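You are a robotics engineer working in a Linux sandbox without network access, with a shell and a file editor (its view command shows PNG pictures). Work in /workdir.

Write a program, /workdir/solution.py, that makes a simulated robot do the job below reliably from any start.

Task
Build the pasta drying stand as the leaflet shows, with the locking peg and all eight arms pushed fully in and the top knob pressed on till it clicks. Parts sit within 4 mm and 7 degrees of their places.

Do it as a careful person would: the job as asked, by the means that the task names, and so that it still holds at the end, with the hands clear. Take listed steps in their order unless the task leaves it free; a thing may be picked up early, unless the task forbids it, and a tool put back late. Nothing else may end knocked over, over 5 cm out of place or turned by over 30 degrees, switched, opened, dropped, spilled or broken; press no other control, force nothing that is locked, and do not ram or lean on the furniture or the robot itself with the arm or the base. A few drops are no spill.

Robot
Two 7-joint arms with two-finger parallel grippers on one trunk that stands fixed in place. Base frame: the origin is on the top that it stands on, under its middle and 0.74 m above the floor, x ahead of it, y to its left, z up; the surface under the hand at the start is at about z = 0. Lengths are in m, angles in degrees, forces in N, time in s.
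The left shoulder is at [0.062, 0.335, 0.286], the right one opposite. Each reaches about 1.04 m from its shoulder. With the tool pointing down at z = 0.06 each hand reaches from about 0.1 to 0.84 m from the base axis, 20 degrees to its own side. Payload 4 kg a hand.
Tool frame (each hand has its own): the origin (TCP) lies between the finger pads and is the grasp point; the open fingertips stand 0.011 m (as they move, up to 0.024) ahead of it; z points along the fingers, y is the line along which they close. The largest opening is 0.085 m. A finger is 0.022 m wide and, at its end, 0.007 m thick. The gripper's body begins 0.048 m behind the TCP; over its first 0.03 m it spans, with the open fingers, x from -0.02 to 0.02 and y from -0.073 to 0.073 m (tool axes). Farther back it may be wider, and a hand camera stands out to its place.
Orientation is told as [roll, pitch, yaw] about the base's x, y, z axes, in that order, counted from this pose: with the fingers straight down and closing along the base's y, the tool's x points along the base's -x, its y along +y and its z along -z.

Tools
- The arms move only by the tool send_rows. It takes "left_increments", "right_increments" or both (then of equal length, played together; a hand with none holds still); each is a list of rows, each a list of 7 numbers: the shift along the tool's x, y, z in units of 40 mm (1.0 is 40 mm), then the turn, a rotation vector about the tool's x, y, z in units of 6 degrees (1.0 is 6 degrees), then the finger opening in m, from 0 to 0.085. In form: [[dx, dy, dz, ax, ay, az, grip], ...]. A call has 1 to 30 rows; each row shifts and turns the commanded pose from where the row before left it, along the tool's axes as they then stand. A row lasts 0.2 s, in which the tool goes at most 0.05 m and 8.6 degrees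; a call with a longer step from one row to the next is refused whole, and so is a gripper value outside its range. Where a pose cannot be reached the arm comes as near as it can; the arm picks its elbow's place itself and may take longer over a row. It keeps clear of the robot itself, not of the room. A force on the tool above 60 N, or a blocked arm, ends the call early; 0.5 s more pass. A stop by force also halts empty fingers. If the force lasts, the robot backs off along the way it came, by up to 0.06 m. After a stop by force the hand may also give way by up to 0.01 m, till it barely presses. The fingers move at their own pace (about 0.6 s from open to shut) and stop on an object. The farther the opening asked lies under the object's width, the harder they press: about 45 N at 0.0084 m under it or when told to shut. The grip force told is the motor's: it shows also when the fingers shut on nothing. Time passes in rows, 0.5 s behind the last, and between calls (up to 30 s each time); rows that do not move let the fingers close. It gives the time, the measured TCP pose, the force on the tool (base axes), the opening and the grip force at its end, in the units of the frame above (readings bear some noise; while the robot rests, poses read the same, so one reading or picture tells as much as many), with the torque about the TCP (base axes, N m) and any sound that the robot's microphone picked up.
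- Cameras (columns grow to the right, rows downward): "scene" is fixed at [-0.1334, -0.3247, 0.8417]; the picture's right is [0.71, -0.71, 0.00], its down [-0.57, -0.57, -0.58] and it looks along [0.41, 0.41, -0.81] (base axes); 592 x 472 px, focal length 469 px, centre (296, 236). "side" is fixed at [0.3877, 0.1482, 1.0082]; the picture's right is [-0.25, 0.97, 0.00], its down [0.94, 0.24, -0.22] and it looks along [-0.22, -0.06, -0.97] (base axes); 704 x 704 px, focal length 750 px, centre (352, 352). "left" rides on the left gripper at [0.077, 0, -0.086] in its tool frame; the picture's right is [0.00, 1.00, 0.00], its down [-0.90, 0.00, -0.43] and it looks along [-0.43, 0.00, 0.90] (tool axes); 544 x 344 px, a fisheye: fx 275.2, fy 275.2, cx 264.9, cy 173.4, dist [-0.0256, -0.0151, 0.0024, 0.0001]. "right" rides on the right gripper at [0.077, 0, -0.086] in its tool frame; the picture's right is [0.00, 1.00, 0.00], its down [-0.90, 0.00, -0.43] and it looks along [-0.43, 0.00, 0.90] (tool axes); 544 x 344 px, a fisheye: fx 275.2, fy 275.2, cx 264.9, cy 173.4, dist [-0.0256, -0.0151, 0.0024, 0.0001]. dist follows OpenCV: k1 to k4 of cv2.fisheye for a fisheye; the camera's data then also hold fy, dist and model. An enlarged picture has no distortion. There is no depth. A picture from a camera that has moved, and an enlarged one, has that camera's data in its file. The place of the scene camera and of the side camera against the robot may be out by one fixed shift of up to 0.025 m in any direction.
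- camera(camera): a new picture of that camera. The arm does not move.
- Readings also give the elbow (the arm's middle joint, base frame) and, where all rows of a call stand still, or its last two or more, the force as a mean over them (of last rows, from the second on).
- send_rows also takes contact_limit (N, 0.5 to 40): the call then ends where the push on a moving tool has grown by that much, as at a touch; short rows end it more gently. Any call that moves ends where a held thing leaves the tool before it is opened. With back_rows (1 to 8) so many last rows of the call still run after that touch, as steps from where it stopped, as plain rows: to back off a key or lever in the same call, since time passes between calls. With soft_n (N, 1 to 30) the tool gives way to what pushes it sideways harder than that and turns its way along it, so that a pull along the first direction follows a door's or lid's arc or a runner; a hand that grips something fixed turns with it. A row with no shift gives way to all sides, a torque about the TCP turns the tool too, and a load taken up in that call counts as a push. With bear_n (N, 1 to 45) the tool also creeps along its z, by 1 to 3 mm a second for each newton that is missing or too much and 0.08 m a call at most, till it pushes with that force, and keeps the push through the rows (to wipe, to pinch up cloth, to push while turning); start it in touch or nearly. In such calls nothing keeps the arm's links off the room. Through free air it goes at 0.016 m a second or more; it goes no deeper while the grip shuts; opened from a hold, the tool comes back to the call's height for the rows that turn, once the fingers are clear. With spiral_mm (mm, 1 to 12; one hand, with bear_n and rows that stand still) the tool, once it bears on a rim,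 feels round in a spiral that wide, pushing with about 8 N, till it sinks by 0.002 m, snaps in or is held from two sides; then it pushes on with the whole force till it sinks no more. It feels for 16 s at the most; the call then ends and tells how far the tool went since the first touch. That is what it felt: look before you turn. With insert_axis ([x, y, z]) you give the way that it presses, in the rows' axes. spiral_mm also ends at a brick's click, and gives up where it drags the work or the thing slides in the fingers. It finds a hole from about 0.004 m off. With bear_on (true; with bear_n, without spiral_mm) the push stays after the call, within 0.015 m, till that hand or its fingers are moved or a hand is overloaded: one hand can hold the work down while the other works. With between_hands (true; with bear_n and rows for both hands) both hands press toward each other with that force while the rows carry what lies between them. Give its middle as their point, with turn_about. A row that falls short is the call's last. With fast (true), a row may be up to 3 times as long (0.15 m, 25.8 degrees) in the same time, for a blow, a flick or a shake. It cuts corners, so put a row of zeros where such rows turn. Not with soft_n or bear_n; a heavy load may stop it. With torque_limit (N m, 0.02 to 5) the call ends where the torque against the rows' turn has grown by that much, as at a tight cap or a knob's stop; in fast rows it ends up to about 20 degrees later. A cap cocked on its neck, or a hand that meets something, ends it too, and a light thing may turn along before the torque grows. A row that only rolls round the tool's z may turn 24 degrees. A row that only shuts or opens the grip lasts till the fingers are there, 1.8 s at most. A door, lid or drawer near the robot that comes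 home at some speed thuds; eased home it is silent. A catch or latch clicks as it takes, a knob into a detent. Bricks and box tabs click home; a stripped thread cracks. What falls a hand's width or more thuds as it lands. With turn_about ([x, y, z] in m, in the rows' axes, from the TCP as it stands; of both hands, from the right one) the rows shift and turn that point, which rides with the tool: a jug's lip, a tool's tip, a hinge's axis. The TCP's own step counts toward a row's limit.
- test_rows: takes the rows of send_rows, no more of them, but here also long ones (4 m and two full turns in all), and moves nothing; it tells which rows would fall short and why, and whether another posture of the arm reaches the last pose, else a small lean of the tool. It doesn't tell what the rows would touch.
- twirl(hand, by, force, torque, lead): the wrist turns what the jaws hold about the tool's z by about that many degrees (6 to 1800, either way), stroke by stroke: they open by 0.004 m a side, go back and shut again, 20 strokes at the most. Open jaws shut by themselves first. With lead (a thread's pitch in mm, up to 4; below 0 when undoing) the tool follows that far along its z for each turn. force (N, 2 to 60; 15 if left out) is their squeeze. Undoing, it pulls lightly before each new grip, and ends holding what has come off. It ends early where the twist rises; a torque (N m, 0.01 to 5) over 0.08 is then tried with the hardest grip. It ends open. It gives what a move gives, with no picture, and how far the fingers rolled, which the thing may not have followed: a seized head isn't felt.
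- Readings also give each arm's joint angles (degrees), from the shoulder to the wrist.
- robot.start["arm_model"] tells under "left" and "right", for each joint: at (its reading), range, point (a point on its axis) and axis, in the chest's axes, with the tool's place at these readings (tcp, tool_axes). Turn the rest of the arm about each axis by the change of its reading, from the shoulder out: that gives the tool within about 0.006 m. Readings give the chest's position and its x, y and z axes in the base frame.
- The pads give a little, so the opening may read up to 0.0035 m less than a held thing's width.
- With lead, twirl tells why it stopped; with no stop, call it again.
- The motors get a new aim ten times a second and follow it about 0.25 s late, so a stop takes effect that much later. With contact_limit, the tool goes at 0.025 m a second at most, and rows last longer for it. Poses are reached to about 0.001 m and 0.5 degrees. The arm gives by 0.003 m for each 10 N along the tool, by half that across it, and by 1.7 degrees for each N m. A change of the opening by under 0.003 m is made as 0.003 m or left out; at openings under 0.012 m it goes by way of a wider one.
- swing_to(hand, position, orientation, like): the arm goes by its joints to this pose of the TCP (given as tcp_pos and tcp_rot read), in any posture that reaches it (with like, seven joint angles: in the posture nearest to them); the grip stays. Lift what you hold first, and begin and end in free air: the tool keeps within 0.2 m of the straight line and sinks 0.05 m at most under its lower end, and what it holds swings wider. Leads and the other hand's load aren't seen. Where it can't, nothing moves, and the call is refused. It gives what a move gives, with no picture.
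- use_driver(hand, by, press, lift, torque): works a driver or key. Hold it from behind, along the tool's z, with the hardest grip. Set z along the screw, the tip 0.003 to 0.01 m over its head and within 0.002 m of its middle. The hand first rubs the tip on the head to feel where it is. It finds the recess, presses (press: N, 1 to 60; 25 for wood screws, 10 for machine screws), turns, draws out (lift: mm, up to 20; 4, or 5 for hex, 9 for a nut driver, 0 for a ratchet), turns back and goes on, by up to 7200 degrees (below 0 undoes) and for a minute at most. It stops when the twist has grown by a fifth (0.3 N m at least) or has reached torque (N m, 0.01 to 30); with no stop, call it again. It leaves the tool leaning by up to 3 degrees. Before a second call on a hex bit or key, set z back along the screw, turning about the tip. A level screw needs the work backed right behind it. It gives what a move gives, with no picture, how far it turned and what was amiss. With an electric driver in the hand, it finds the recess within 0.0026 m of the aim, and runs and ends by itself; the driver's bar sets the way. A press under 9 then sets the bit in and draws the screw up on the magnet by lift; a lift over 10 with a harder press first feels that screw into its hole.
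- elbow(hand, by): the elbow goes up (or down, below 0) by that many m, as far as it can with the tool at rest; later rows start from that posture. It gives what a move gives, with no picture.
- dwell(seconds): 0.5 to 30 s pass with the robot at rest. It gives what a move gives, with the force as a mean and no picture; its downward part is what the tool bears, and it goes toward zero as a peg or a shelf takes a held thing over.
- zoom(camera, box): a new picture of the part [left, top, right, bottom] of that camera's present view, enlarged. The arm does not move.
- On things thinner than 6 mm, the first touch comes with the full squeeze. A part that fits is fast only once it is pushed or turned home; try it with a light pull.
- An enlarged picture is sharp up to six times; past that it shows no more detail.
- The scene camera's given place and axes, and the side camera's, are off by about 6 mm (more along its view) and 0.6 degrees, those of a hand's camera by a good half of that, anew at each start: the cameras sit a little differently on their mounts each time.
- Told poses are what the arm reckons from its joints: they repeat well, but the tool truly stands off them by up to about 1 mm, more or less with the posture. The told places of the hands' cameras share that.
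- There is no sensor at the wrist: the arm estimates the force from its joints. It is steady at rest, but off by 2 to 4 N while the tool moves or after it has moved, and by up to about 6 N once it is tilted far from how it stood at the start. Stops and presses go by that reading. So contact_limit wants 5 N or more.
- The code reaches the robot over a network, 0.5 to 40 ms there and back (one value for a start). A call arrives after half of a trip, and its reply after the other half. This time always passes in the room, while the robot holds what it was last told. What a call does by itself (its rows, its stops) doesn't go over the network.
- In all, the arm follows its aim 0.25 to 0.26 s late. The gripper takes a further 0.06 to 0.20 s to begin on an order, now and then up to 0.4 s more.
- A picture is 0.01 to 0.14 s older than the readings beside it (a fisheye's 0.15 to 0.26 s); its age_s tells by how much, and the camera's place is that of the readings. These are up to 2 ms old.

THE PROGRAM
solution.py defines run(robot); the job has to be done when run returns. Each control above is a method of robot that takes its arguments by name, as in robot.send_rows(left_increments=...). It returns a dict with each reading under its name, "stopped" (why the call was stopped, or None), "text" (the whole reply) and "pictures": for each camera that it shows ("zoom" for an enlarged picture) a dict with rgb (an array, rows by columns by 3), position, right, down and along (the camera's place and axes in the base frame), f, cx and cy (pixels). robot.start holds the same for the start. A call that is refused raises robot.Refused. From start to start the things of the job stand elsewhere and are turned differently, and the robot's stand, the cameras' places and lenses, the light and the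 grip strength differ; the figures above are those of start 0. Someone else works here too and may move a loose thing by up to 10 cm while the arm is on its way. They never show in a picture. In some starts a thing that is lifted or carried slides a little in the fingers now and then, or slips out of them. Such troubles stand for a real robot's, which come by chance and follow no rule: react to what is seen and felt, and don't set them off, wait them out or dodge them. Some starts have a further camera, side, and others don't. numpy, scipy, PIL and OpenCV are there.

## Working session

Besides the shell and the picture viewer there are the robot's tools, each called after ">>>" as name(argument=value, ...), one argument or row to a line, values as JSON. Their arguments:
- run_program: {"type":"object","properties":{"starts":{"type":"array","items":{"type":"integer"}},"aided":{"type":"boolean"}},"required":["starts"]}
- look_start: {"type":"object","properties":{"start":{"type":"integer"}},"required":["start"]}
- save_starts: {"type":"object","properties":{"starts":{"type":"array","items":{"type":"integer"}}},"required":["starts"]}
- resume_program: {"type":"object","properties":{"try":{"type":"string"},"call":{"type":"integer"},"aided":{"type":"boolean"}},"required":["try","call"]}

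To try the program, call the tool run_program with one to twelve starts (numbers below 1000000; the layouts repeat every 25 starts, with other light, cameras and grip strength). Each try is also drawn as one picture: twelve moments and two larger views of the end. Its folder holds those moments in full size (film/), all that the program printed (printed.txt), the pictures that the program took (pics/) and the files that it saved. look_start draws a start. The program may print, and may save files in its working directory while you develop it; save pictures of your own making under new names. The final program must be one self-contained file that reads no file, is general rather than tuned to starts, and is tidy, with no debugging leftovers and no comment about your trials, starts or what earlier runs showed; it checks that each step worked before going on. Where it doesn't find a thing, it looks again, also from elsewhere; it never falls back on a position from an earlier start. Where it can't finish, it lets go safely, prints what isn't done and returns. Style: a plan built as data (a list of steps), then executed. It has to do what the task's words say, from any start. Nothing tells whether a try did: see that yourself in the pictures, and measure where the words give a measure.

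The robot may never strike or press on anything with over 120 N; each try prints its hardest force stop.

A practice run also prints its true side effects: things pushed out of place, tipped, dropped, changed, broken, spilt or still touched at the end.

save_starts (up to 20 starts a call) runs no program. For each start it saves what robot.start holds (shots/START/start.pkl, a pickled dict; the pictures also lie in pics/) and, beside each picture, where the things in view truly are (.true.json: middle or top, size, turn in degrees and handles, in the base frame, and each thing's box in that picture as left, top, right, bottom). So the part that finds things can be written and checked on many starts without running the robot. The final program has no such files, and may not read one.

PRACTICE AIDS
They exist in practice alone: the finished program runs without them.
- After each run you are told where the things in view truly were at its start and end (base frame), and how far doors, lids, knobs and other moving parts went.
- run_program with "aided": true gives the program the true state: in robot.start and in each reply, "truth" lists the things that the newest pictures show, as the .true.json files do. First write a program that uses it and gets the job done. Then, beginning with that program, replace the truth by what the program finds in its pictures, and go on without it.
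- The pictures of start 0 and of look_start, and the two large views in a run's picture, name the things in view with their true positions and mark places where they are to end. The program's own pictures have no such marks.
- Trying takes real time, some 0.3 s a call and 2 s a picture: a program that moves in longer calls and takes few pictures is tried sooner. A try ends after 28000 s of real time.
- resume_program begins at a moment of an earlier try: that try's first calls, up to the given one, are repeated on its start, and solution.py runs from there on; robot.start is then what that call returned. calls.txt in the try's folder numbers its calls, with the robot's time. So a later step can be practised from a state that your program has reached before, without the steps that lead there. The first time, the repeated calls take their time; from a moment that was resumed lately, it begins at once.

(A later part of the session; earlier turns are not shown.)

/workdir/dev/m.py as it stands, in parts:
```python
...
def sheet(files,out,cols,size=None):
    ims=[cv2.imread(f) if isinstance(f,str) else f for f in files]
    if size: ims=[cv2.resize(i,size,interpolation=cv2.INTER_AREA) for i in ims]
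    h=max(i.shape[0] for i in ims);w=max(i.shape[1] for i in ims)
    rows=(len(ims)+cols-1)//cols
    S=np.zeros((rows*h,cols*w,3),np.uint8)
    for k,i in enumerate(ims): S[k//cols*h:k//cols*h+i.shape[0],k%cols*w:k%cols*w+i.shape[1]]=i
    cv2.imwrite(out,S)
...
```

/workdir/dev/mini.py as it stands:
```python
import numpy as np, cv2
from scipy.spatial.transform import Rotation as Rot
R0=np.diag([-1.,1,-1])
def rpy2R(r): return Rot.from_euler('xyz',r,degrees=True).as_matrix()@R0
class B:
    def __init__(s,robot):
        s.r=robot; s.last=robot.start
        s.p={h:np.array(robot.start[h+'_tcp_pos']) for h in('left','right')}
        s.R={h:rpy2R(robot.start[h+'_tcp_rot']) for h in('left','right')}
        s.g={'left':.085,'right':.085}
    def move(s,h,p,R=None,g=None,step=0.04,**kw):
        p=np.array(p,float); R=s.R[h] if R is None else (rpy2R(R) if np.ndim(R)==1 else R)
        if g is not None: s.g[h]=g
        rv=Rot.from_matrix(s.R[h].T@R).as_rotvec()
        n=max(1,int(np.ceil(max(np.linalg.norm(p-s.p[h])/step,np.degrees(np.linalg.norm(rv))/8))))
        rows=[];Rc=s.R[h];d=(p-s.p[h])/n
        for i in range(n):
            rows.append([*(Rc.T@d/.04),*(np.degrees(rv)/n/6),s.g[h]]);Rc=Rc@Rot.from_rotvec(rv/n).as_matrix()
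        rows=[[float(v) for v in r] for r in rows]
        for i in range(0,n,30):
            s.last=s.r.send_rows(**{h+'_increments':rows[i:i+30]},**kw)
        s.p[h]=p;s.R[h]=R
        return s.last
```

View /tmp/a.png

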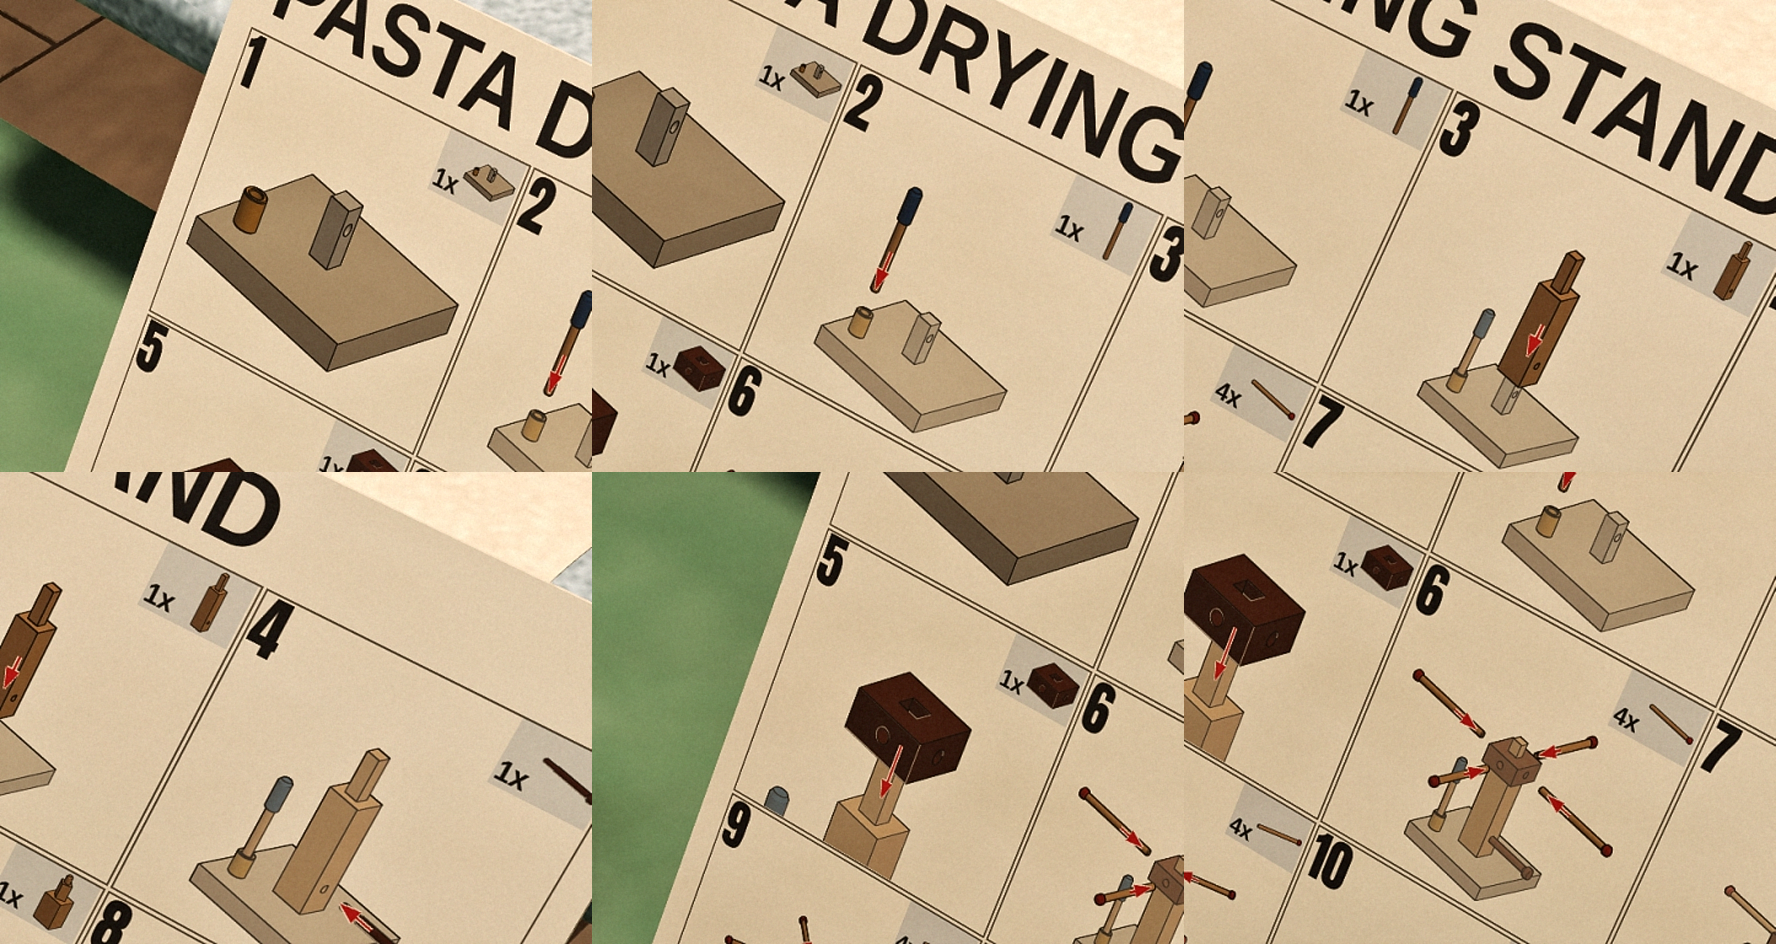

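View /tmp/b.png

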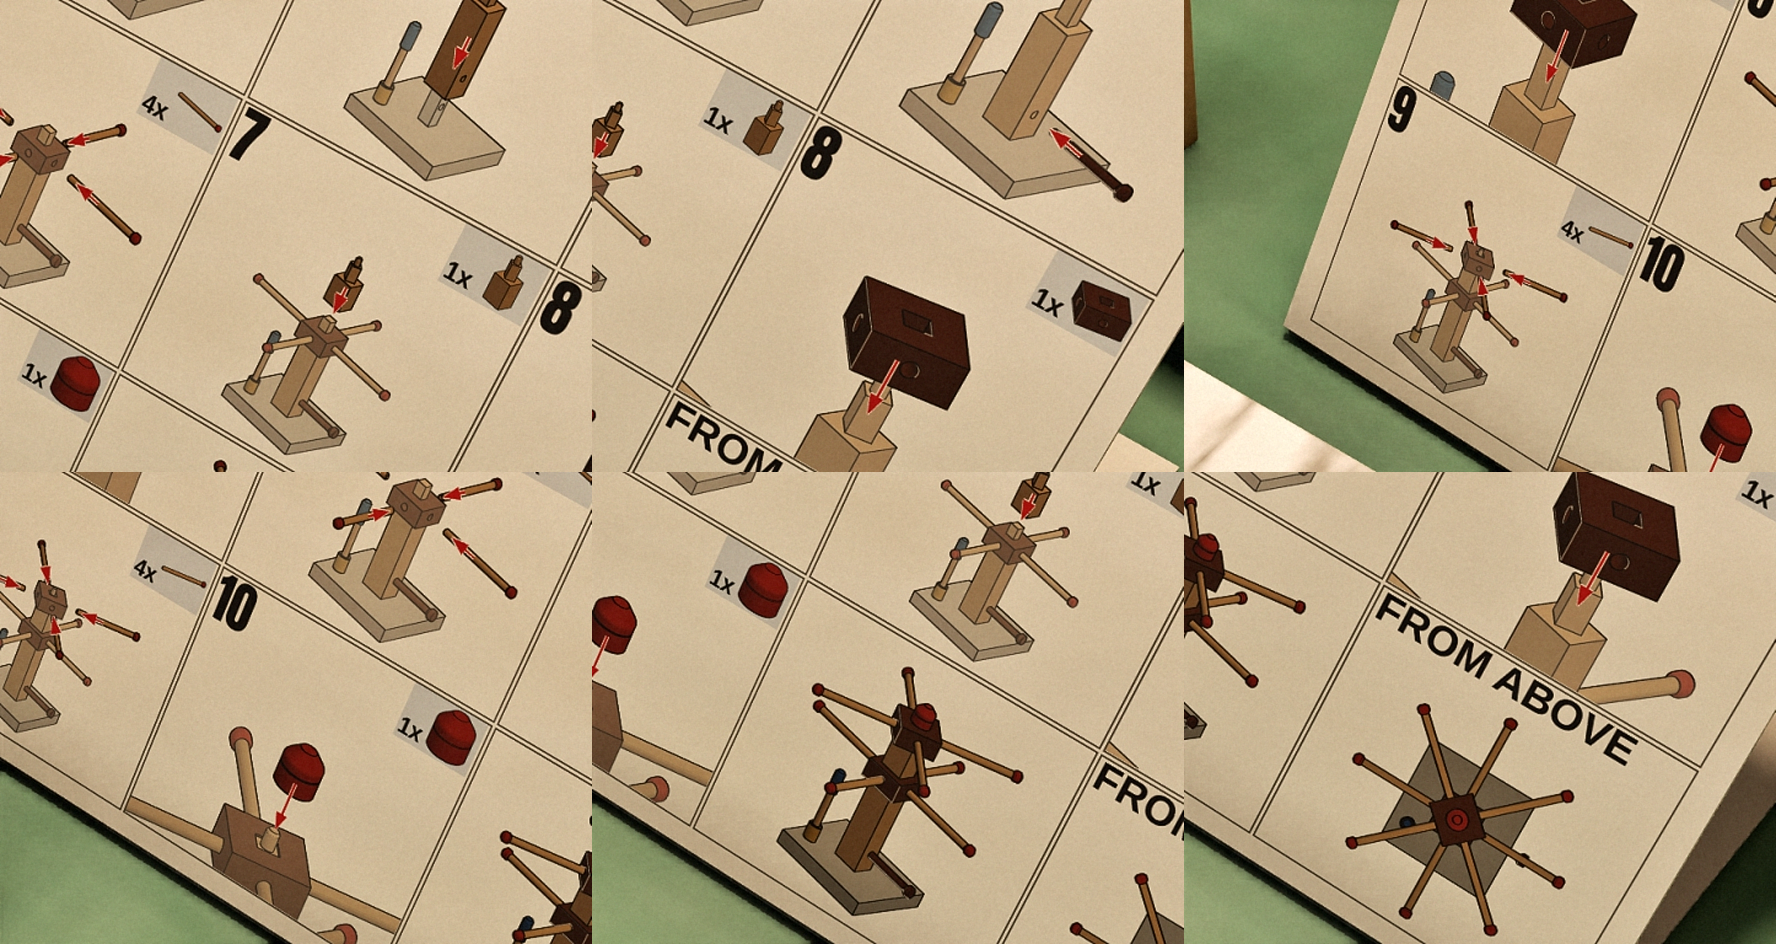

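```bash
cd /workdir; cat >> dev/mini.py <<'E'
    def cam(s,h):
        R=s.R[h]; return s.p[h]+R@np.array([.077,0,-.086]), R@np.array([[0,1,0],[-.9029,0,-.4298],[-.4298,0,.9029]]).T
    def aim(s,h,t,d,rot):
        R=rpy2R(rot); a=R@np.array([-.4298,0,.9029])
        return s.move(h,np.array(t)-a*d-R@np.array([.077,0,-.086]),R)
    def zoom(s,h,t,size):
        c,Rc=s.cam(h); v=Rc.T@(np.array(t)-c); th=np.arctan2(np.hypot(v[0],v[1]),v[2]); k=275.2*th/max(np.hypot(v[0],v[1]),1e-9)
        u,w=264.9+k*v[0],173.4+k*v[1]; hh=275*size/np.linalg.norm(v)/2; hw=hh*544/344
        return s.r.zoom(camera=h,box=[int(max(0,u-hw)),int(max(0,w-hh)),int(min(544,u+hw)),int(min(344,w+hh))])
E
cat dev/mini.py > solution.py; cat >> solution.py <<'E'
def run(robot):
    b=B(robot)
    b.move('right',[0.3,-0.2,0.28])
    b.aim('right',[0.209,-0.22,0.02],0.2,[0,0,6])
    robot.camera(camera='right')
    r=b.zoom('right',[0.209,-0.22,0.02],0.15);print(r['text'],{k:v for k,v in r['pictures']['zoom'].items() if k!='rgb'})
    b.zoom('right',[0.16,-0.225,0.02],0.05)
    b.zoom('right',[0.27,-0.215,0.02],0.05)
    b.move('right',[0.3,-0.3,0.28])
    b.move('left',[0.33,0.25,0.30])
    b.aim('left',[0.302,0.207,0.04],0.2,[0,0,-83])
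    robot.camera(camera='left')
    b.zoom('left',[0.302,0.207,0.045],0.07)
    b.zoom('left',[0.245,0.255,0.035],0.05)
    b.aim('left',[0.158,0.294,0.014],0.25,[0,0,-83])
    b.zoom('left',[0.158,0.294,0.014],0.08)
    b.aim('left',[0.261,0.349,0.043],0.25,[0,0,-83])
    b.zoom('left',[0.261,0.349,0.043],0.1)
    b.aim('left',[0.35,0.348,0.014],0.3,[0,0,-83])
    b.zoom('left',[0.35,0.348,0.014],0.05)
    b.zoom('left',[0.442, 0.336, 0.087],0.2)
    b.zoom('left',[0.42, 0.434, 0.062],0.15)
E
```

```text
(no output)
```

>>> run_program(
  starts=[0],
  aided=true,
)

```text
start 0: the program ran to its end; ended at 21 s after 20 calls; force stops 0; side effects: none; picture: runs/004_start0/film.png
truly, at the start (base frame, m): marble base middle [0.302, 0.207, 0.034], turned -83.0 degrees; tall post middle [0.442, 0.336, 0.087], turned -87.0 degrees; locking peg middle [0.212, -0.236, 0.021], turned -174.0 degrees; square hub middle [0.158, 0.294, 0.014], turned -104.0 degrees; drying arm middle [0.183, 0.018, 0.021], turned -174.0 degrees; drying arm middle [0.186, -0.014, 0.021], turned -174.0 degrees; drying arm middle [0.189, -0.046, 0.021], turned -174.0 degrees; drying arm middle [0.193, -0.077, 0.021], turned -174.0 degrees; square hub middle [0.137, 0.417, 0.014], turned -102.0 degrees; drying arm middle [0.196, -0.109, 0.021], turned -174.0 degrees; drying arm middle [0.199, -0.141, 0.021], turned -174.0 degrees; drying arm middle [0.203, -0.173, 0.021], turned -174.0 degrees; drying arm middle [0.206, -0.205, 0.021], turned -174.0 degrees; short post middle [0.261, 0.349, 0.043], turned -68.0 degrees; noodle wand middle [0.42, 0.434, 0.062], turned -99.0 degrees; top knob middle [0.35, 0.348, 0.014], turned -73.0 degrees
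truly, at the end (base frame, m): marble base middle [0.302, 0.207, 0.034], turned -83.0 degrees; tall post middle [0.442, 0.336, 0.087], turned -87.0 degrees; locking peg middle [0.212, -0.236, 0.021], turned -174.0 degrees; square hub middle [0.158, 0.294, 0.014], turned -104.0 degrees; drying arm middle [0.183, 0.018, 0.021], turned -174.0 degrees; drying arm middle [0.186, -0.014, 0.021], turned -174.0 degrees; drying arm middle [0.189, -0.046, 0.021], turned -174.0 degrees; drying arm middle [0.193, -0.077, 0.021], turned -174.0 degrees; square hub middle [0.137, 0.417, 0.014], turned -102.0 degrees; drying arm middle [0.196, -0.109, 0.021], turned -174.0 degrees; drying arm middle [0.199, -0.141, 0.021], turned -174.0 degrees; drying arm middle [0.203, -0.173, 0.021], turned -174.0 degrees; drying arm middle [0.206, -0.205, 0.021], turned -174.0 degrees; short post middle [0.261, 0.349, 0.043], turned -68.0 degrees; noodle wand middle [0.42, 0.434, 0.062], turned -99.0 degrees; top knob middle [0.35, 0.348, 0.014], turned -73.0 degrees
1.35 times; it has an f, cx and cy of its own {'position': array([ 0.1326, -0.2261,  0.2143]), 'right': array([-9.420e-02,  9.956e-01,  1.000e-04]), 'down': array([0.8982, 0.0849, 0.4312]), 'along': array([ 0.4294,  0.0407, -0.9023]), 'f': 372.3, 'cx': 273.9, 'cy': 272.6, 'age_s': 0.226}
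```

```bash
cd /workdir; cat > dev/sh.py <<'E'
import sys,glob;sys.path.insert(0,'/workdir/dev')
from m import *
run=sorted(glob.glob('/workdir/runs/*'))[-1] if sys.argv[1]=='-' else glob.glob('/workdir/runs/'+sys.argv[1]+'*')[0]
f=[x for x in sorted(glob.glob(run+'/'+sys.argv[2])) if '/000_' not in x]
a=int(sys.argv[3]) if len(sys.argv)>3 else 0; b=int(sys.argv[4]) if len(sys.argv)>4 else 12
print(len(f),[x.split('/')[-1] for x in f[a:b]])
sheet(f[a:b],'/tmp/a.png',int(sys.argv[5]) if len(sys.argv)>5 else 3)
E
python3 dev/sh.py - 'pics/*.png'
```

```text
12 ['003_right.png', '004_zoom.png', '005_zoom.png', '006_zoom.png', '012_left.png', '013_zoom.png', '014_zoom.png', '017_zoom.png', '019_zoom.png', '021_zoom.png', '022_zoom.png', '023_zoom.png']
```

View /tmp/a.png

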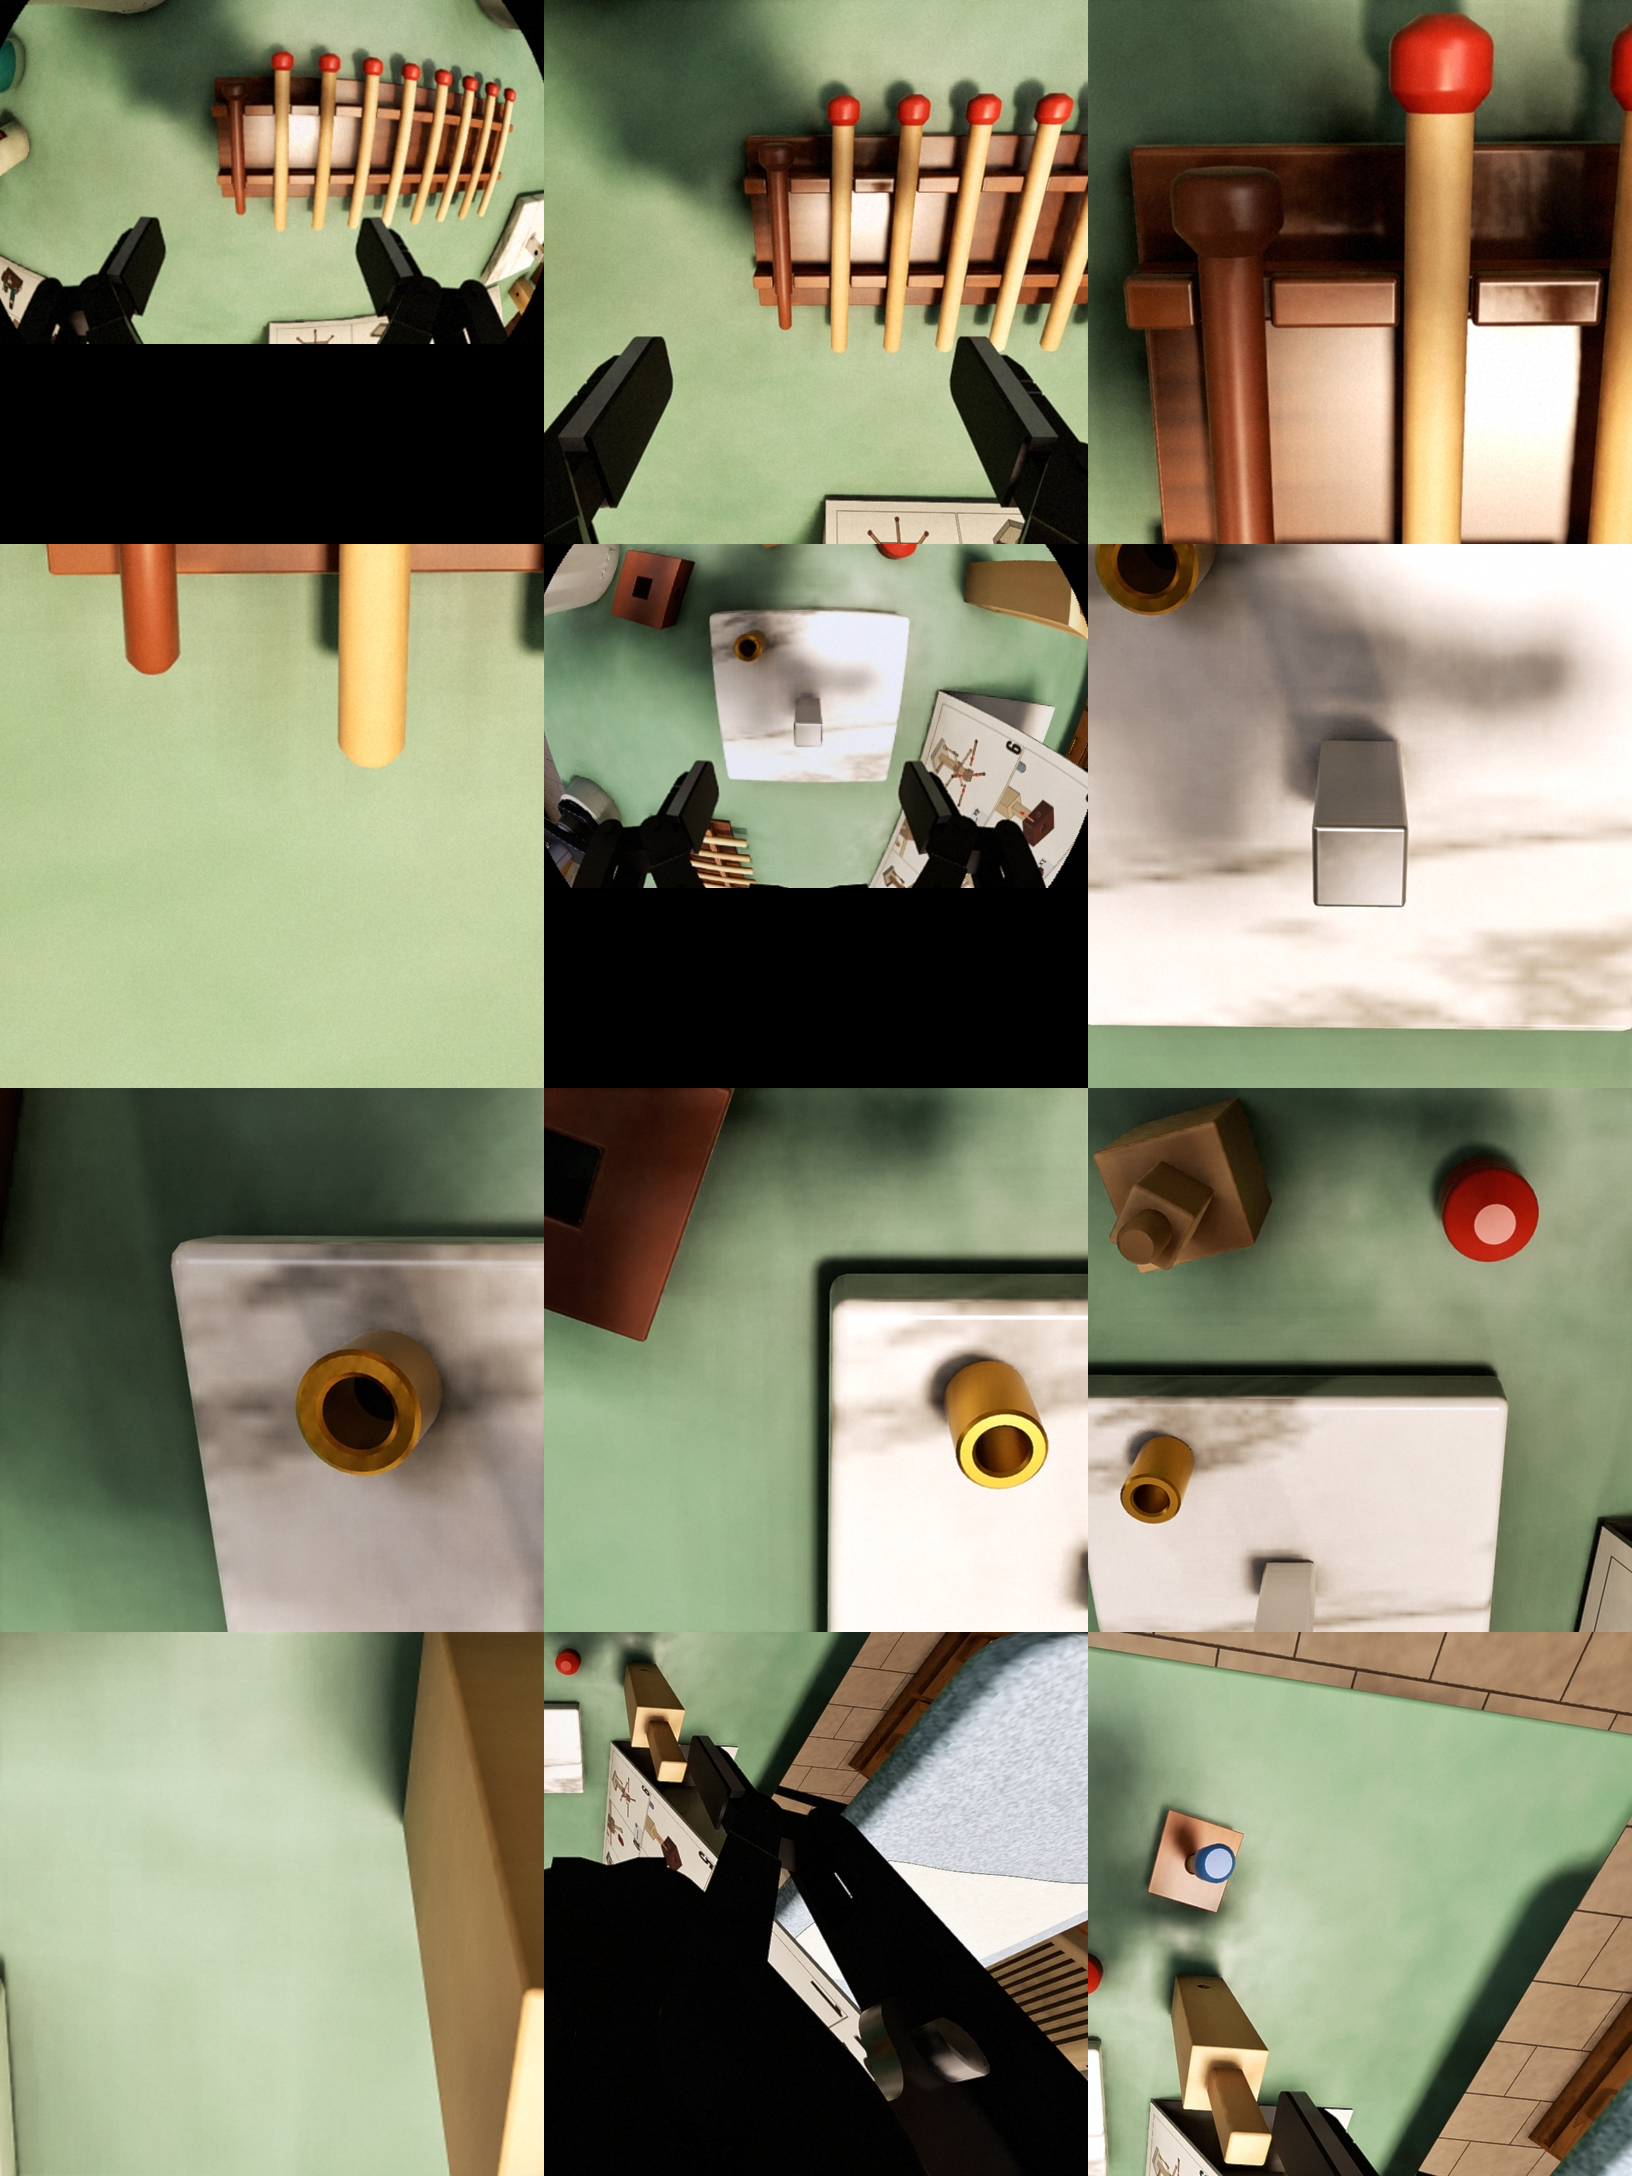

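```bash
cd /workdir; for f in runs/004_start0/pics/0{03,04,05,12,13,14,17,19,21}*.json; do echo $f; cat $f; echo; done; cat runs/004_start0/calls.txt
```

```text
runs/004_start0/pics/003_right.json
{"position": [0.1326, -0.2261, 0.2143], "right": [-0.0942, 0.9956, 0.0001], "down": [0.8982, 0.0849, 0.4312], "along": [0.4294, 0.0407, -0.9023], "f": 275.2, "cx": 264.9, "cy": 173.4, "fy": 275.2, "dist": [-0.0256, -0.0151, 0.0024, 0.0001], "model": "fisheye", "age_s": 0.226}
runs/004_start0/pics/004_zoom.json
{"position": [0.1326, -0.2261, 0.2143], "right": [-0.0942, 0.9956, 0.0001], "down": [0.8982, 0.0849, 0.4312], "along": [0.4294, 0.0407, -0.9023], "f": 372.3, "cx": 273.9, "cy": 272.6, "age_s": 0.226}
runs/004_start0/pics/005_zoom.json
{"position": [0.1326, -0.2261, 0.2143], "right": [-0.0942, 0.9956, 0.0001], "down": [0.8982, 0.0849, 0.4312], "along": [0.4294, 0.0407, -0.9023], "f": 1180.4, "cx": 271.5, "cy": 578.1, "age_s": 0.236}
runs/004_start0/pics/012_left.json
{"position": [0.2921, 0.2925, 0.2196], "right": [0.9931, 0.1174, -0.0004], "down": [0.106, -0.8959, 0.4314], "along": [0.0503, -0.4285, -0.9021], "f": 275.2, "cx": 264.9, "cy": 173.4, "fy": 275.2, "dist": [-0.0256, -0.0151, 0.0024, 0.0001], "model": "fisheye", "age_s": 0.221}
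runs/004_start0/pics/013_zoom.json
{"position": [0.2921, 0.2925, 0.2196], "right": [0.9931, 0.1176, -0.0003], "down": [0.1062, -0.8958, 0.4315], "along": [0.0505, -0.4286, -0.9021], "f": 925.5, "cx": 273.4, "cy": 262.5, "age_s": 0.241}
runs/004_start0/pics/014_zoom.json
{"position": [0.2921, 0.2925, 0.2196], "right": [0.9931, 0.1177, -0.0003], "down": [0.1063, -0.8957, 0.4315], "along": [0.0505, -0.4286, -0.9021], "f": 1117.2, "cx": 616.9, "cy": 614.7, "age_s": 0.218}
runs/004_start0/pics/017_zoom.json
{"position": [0.2053, 0.3571, 0.2328], "right": [0.9927, 0.1204, 0.0001], "down": [0.1086, -0.8953, 0.4321], "along": [0.0521, -0.4288, -0.9019], "f": 1041.5, "cx": 273.4, "cy": 273.4, "age_s": 0.228}
runs/004_start0/pics/019_zoom.json
{"position": [0.309, 0.4118, 0.2616], "right": [0.9929, 0.119, -0.0052], "down": [0.1097, -0.8965, 0.4294], "along": [0.0465, -0.4269, -0.9031], "f": 816.2, "cx": 274.8, "cy": 273.2, "age_s": 0.246}
runs/004_start0/pics/021_zoom.json
{"position": [0.3954, 0.4317, 0.2768], "right": [0.9928, 0.1201, -0.0071], "down": [0.1115, -0.8965, 0.4288], "along": [0.0452, -0.4265, -0.9034], "f": 2029.4, "cx": 274.8, "cy": 274.8, "age_s": 0.224}
1 1.9 s send_rows
2 4.1 s send_rows
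3 4.1 s camera
4 4.1 s zoom
5 4.1 s zoom
6 4.1 s zoom
7 6.0 s send_rows
8 8.9 s send_rows
9 11.6 s send_rows
10 11.6 s camera
11 11.7 s zoom
12 11.7 s zoom
13 18.3 s send_rows
14 18.3 s zoom
15 19.8 s send_rows
16 19.8 s zoom
17 20.9 s send_rows
18 20.9 s zoom
19 20.9 s zoom
20 20.9 s zoom
```

```bash
cd /workdir; cat > dev/mini.py <<'E'
import numpy as np, cv2, time
from scipy.spatial.transform import Rotation as Rot
R0=np.diag([-1.,1,-1])
def rpy2R(r): return Rot.from_euler('xyz',r,degrees=True).as_matrix()@R0
def tool(yaw,pitch=0): return Rot.from_euler('ZY',[yaw,pitch],degrees=True).as_matrix()@R0
class B:
    def __init__(s,robot):
        s.r=robot; s.last=robot.start
        s.g={h:(.085 if robot.start[h+'_finger_force']<5 else 0.0) for h in('left','right')}
    def pose(s,h): return np.array(s.last[h+'_tcp_pos']),rpy2R(s.last[h+'_tcp_rot'])
    def rows(s,h,p,R,step=.04):
        p0,Rc=s.pose(h)
        rv=Rot.from_matrix(Rc.T@R).as_rotvec()
        n=max(1,int(np.ceil(max(np.linalg.norm(p-p0)/step,np.degrees(np.linalg.norm(rv))/8))))
        rows=[];d=(p-p0)/n
        for i in range(n):
            rows.append([*(Rc.T@d/.04),*(np.degrees(rv)/n/6),s.g[h]]);Rc=Rc@Rot.from_rotvec(rv/n).as_matrix()
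        return [[float(v) for v in r] for r in rows]
    def note(s,h,tag=''):
        l=s.last
        print(tag,h,l['time_s'],l[h+'_tcp_pos'],l[h+'_tcp_rot'],'F',l[h+'_wrist_force'],'T',l[h+'_ft_torque'],'op',l[h+'_opening'],l[h+'_finger_force'],'|',l['stopped'],[x for x in l['text'].split('\n') if not x.startswith(('left','right','chest','time_s'))])
    def move(s,h,p,R=None,g=None,step=0.04,**kw):
        p=np.array(p,float); R=s.pose(h)[1] if R is None else (rpy2R(R) if np.ndim(R)==1 else R)
        if g is not None: s.g[h]=g
        rows=s.rows(h,p,R,step)
        for i in range(0,len(rows),30):
            s.last=s.r.send_rows(**{h+'_increments':rows[i:i+30]},**kw)
        if np.linalg.norm(s.pose(h)[0]-p)>.004 and not kw: s.note(h,'SHORT of %s'%p.round(3)); print(s.last[h+'_joint angles'])
        return s.last
    def still(s,h,n=3,g=None,**kw):
        if g is not None: s.g[h]=g
        s.last=s.r.send_rows(**{h+'_increments':[[0,0,0,0,0,0,s.g[h]]]*n},**kw); return s.last
    def cam(s,h):
        p,R=s.pose(h); return p+R@np.array([.077,0,-.086]), R@np.array([[0,1,0],[-.9029,0,-.4298],[-.4298,0,.9029]]).T
    def aim(s,h,t,d,R):
        a=R@np.array([-.4298,0,.9029])
        return s.move(h,np.array(t)-a*d-R@np.array([.077,0,-.086]),R)
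    def zoom(s,h,t,size):
        c,Rc=s.cam(h); v=Rc.T@(np.array(t)-c); th=np.arctan2(np.hypot(v[0],v[1]),v[2]); k=275.2*th/max(np.hypot(v[0],v[1]),1e-9)
        u,w=264.9+k*v[0],173.4+k*v[1]; hw=hh=275*size/np.linalg.norm(v)/2
        return s.r.zoom(camera=h,box=[int(max(0,u-hw)),int(max(0,w-hh)),int(min(544,u+hw)),int(min(344,w+hh))])
E
cat dev/mini.py > solution.py; cat >> solution.py <<'E'
def run(robot):
    b=B(robot)
    t0=time.time()
    b.move('left',[0.40,0.45,0.35])
    r=robot.test_rows(left_increments=[[5,0,0,0,0,0,.085],[0,0,7,0,0,0,.085],[0,0,0,0,0,30,.085]]);print({k:v for k,v in r.items()})
    r=robot.test_rows(left_increments=[[0,0,0,0,0,30,.085],[0,0,0,0,0,30,.085]]);print({k:v for k,v in r.items()})
    r=robot.test_rows(left_increments=[[0,0,0,0,0,-30,.085],[0,0,0,0,0,-30,.085]]);print({k:v for k,v in r.items()})
    b.move('right',[0.3,-0.1,0.3])
    base=[0.355,0.104,0.03]
    for yaw,pitch in((4,0),(60,-15),(94,-30),(150,0)):
        b.aim('right',base,0.26,tool(yaw,pitch)); b.note('right'); print(b.last['right_joint angles'])
        b.zoom('right',base,0.22)
        b.zoom('right',[0.355,0.104,0.045],0.07)
        b.zoom('right',[0.30,0.152,0.035],0.05)
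    print(time.time()-t0)
    for i in range(4):
        b.move('right',[0.3,0.0,0.3]); b.note('right')
    for i in range(4):
        b.move('right',b.pose('right')[0]+[0.0003,0,0]); b.note('right')
    b.last=robot.dwell(seconds=2); b.note('right')
    print(time.time()-t0)
E
```

```text
(no output)
```

>>> run_program(
  starts=[1],
  aided=true,
)

```text
start 1: the program ran to its end; ended at 22 s after 30 calls; force stops 0; side effects: none; picture: runs/005_start1/film.png
truly, at the start (base frame, m): marble base middle [0.355, 0.104, 0.034], turned -86.0 degrees; tall post middle [0.441, 0.228, 0.087], turned -63.0 degrees; locking peg middle [0.32, -0.336, 0.021], turned -152.0 degrees; square hub middle [0.223, 0.235, 0.014], turned -85.0 degrees; drying arm middle [0.198, -0.111, 0.021], turned -152.0 degrees; drying arm middle [0.213, -0.139, 0.021], turned -152.0 degrees; drying arm middle [0.228, -0.168, 0.021], turned -152.0 degrees; drying arm middle [0.243, -0.196, 0.021], turned -152.0 degrees; square hub middle [0.247, 0.333, 0.014], turned -118.0 degrees; drying arm middle [0.258, -0.224, 0.021], turned -152.0 degrees; drying arm middle [0.273, -0.252, 0.021], turned -152.0 degrees; drying arm middle [0.288, -0.281, 0.021], turned -152.0 degrees; drying arm middle [0.303, -0.309, 0.021], turned -152.0 degrees; short post middle [0.33, 0.343, 0.043], turned -105.0 degrees; noodle wand middle [0.394, 0.36, 0.062], turned -96.0 degrees; top knob middle [0.318, 0.259, 0.014], turned -80.0 degrees
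truly, at the end (base frame, m): marble base middle [0.355, 0.104, 0.034], turned -86.0 degrees; tall post middle [0.441, 0.228, 0.087], turned -63.0 degrees; locking peg middle [0.32, -0.336, 0.021], turned -152.0 degrees; square hub middle [0.223, 0.235, 0.014], turned -85.0 degrees; drying arm middle [0.198, -0.111, 0.021], turned -152.0 degrees; drying arm middle [0.213, -0.139, 0.021], turned -152.0 degrees; drying arm middle [0.228, -0.168, 0.021], turned -152.0 degrees; drying arm middle [0.243, -0.196, 0.021], turned -152.0 degrees; square hub middle [0.247, 0.333, 0.014], turned -118.0 degrees; drying arm middle [0.258, -0.224, 0.021], turned -152.0 degrees; drying arm middle [0.273, -0.252, 0.021], turned -152.0 degrees; drying arm middle [0.288, -0.281, 0.021], turned -152.0 degrees; drying arm middle [0.303, -0.309, 0.021], turned -152.0 degrees; short post middle [0.33, 0.343, 0.043], turned -105.0 degrees; noodle wand middle [0.394, 0.36, 0.062], turned -96.0 degrees; top knob middle [0.318, 0.259, 0.014], turned -80.0 degrees
lt': 0, 'foot_top_z': [0.013, 0.028]}, {'name': 'short post', 'centre': [0.33, 0.343, 0.043], 'size': [0.034, 0.034, 0.086], 'yaw': -105.0, 'tilt': 0, 'foot_top_z': [0.0, 0.086]}, {'name': 'noodle wand', 'centre': [0.394, 0.36, 0.062], 'size': [0.015, 0.015, 0.112], 'yaw': -96.0, 'tilt': 0, 'foot_top_z': [0.006, 0.118]}, {'name': 'top knob', 'centre': [0.318, 0.259, 0.014], 'size': [0.029, 0.029, 0.028], 'yaw': -80.0, 'tilt': 0, 'foot_top_z': [0.0, 0.028]}], 'pictures': {}}
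 right 6.5 [0.3203, 0.1015, 0.179] [-0.1, 0.3, 4.1] F [-0.3, -0.3, 0.4] T [0.07, 0.04, 0.09] op 0.0853 0.0 | None []
[30.1, 43.5, -51.9, 84.2, 34.9, 69.7, 97.4]
 right 8.7 [0.3192, 0.0412, 0.1648] [-0.1, -15.5, 60.1] F [1.6, 1.1, -1.0] T [-0.18, 0.31, 0.09] op 0.0853 0.0 | None []
[9.1, 37.7, -67.5, 112.4, 53.8, 46.9, 136.6]
 right 10.5 [0.3626, 0.0001, 0.1414] [0.2, -30.0, 93.8] F [-1.0, 1.2, 1.7] T [-0.4, 0.05, -0.07] op 0.0853 0.0 | None []
[-18.2, 65.5, -89.8, 118.2, 70.6, 48.7, 175.1]
SHORT of [0.385 0.087 0.179] right 12.9 [0.3659, 0.0172, 0.149] [-2.3, -24.4, 105.4] F [-1.1, -0.6, 0.2] T [-0.04, 0.2, -0.04] op 0.0853 0.1 | None []
[8.7, 105.0, -139.8, 111.0, 94.4, 117.3, 175.4]
 right 12.9 [0.3659, 0.0172, 0.149] [-2.3, -24.4, 105.4] F [-1.1, -0.6, 0.2] T [-0.04, 0.2, -0.04] op 0.0853 0.1 | None []
[8.7, 105.0, -139.8, 111.0, 94.4, 117.3, 175.4]
18.584141969680786
 right 14.5 [0.2993, -0.0001, 0.2999] [-2.5, -24.4, 105.4] F [1.7, -0.1, -0.8] T [-0.01, 0.59, 0.19] op 0.0853 0.0 | None []
 right 15.2 [0.3004, -0.0007, 0.3003] [-2.4, -24.5, 105.4] F [-0.2, -0.1, -0.4] T [-0.05, 0.27, 0.05] op 0.0853 0.1 | None []
 right 16.0 [0.3003, 0.0004, 0.2992] [-2.4, -24.4, 105.4] F [-0.9, -1.3, -0.1] T [0.09, 0.15, 0.05] op 0.0853 0.1 | None []
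 right 16.7 [0.2994, 0.0005, 0.3003] [-2.4, -24.4, 105.4] F [0.6, 0.3, -1.1] T [-0.01, 0.31, 0.12] op 0.0853 0.1 | None []
 right 17.4 [0.3003, 0.0005, 0.3002] [-2.4, -24.4, 105.4] F [-0.4, 0.4, -1.0] T [-0.04, 0.22, 0.07] op 0.0853 0.2 | None []
 right 18.1 [0.3004, 0.0004, 0.3001] [-2.4, -24.5, 105.4] F [-0.4, 0.5, -1.1] T [-0.04, 0.22, 0.06] op 0.0853 0.0 | None []
 right 18.9 [0.3004, 0.0004, 0.3001] [-2.4, -24.4, 105.4] F [-0.4, 0.5, -0.9] T [-0.05, 0.23, 0.07] op 0.0853 0.2 | None []
 right 19.6 [0.3004, 0.0004, 0.3001] [-2.4, -24.4, 105.4] F [-0.4, 0.5, -1.0] T [-0.05, 0.22, 0.07] op 0.0853 0.0 | None []
 right 22.1 [0.3004, 0.0004, 0.3001] [-2.4, -24.4, 105.4] F [-0.3, 0.4, -0.9] T [-0.05, 0.24, 0.07] op 0.0853 0.1 | None []
27.073385000228882
```

```bash
cd /workdir; python3 dev/sh.py - 'pics/*.png'; head -c 2500 runs/005*/printed.txt
```

```text
12 ['008_zoom.png', '009_zoom.png', '010_zoom.png', '012_zoom.png', '013_zoom.png', '014_zoom.png', '016_zoom.png', '017_zoom.png', '018_zoom.png', '021_zoom.png', '022_zoom.png', '023_zoom.png']
{'stopped': None, 'text': 'left hand would fall short: row 2, 3 (row 2: joint 4 at its end (1 is at the shoulder); short by 0.048 m and 0.0 degrees; no clear posture reaches the last pose from here; it does with the tool turned by [-15.0, 0.0, 0.0] degrees about the base axes)', 'left hand would fall short': 'row 2, 3 (row 2: joint 4 at its end (1 is at the shoulder); short by 0.048 m and 0.0 degrees; no clear posture reaches the last pose from here; it does with the tool turned by [-15.0, 0.0, 0.0] degrees about the base axes)', 'truth': [{'name': 'marble base', 'centre': [0.355, 0.104, 0.034], 'size': [0.15, 0.15, 0.068], 'yaw': -86.0, 'tilt': 0, 'foot_top_z': [0.0, 0.068]}, {'name': 'tall post', 'centre': [0.441, 0.228, 0.087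], 'size': [0.038, 0.038, 0.173], 'yaw': -63.0, 'tilt': 0, 'foot_top_z': [0.0, 0.173]}, {'name': 'locking peg', 'centre': [0.32, -0.336, 0.021], 'size': [0.104, 0.017, 0.017], 'yaw': -152.0, 'tilt': 0, 'foot_top_z': [0.012, 0.029]}, {'name': 'square hub', 'centre': [0.223, 0.235, 0.014], 'size': [0.058, 0.058, 0.028], 'yaw': -85.0, 'tilt': 0, 'foot_top_z': [0.0, 0.028]}, {'name': 'drying arm', 'centre': [0.198, -0.111, 0.021], 'size': [0.141, 0.015, 0.015], 'yaw': -152.0, 'tilt': 0, 'foot_top_z': [0.013, 0.028]}, {'name': 'drying arm', 'centre': [0.213, -0.139, 0.021], 'size': [0.141, 0.015, 0.015], 'yaw': -152.0, 'tilt': 0, 'foot_top_z': [0.013, 0.028]}, {'name': 'drying arm', 'centre': [0.228, -0.168, 0.021], 'size': [0.141, 0.015, 0.015], 'yaw': -152.0, 'tilt': 0, 'foot_top_z': [0.013, 0.028]}, {'name': 'drying arm', 'centre': [0.243, -0.196, 0.021], 'size': [0.141, 0.015, 0.015], 'yaw': -152.0, 'tilt': 0, 'foot_top_z': [0.013, 0.028]}, {'name': 'square hub', 'centre': [0.247, 0.333, 0.014], 'size': [0.058, 0.058, 0.028], 'yaw': -118.0, 'tilt': 0, 'foot_top_z': [0.0, 0.028]}, {'name': 'drying arm', 'centre': [0.258, -0.224, 0.021], 'size': [0.141, 0.015, 0.015], 'yaw': -152.0, 'tilt': 0, 'foot_top_z': [0.013, 0.028]}, {'name': 'drying arm', 'centre': [0.273, -0.252, 0.021], 'size': [0.141, 0.015, 0.015], 'yaw': -152.0, 'tilt': 0, 'foot_top_z': [0.013, 0.028]}, {'name': 'drying arm', 'centre': [0.288, -0.281, 0.021], 'size': [0.141, 0.015, 0.015], 'yaw': -152.0, 'tilt': 0, 'foot_top_z': [0.013, 0.028]}, {'name': 'drying arm', 'centre': [0.303, -0.309, 0.021], 'size': [0.141, 0.015, 0.015], 'yaw': -152.0, 'tilt': 0, 'foot_top_z': [0.013, 0.028]}, {'name': 'short post', 'centre': [0.33, 0.343, 0.043], 'size': [0.034, 0.034, 0.086], 
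```

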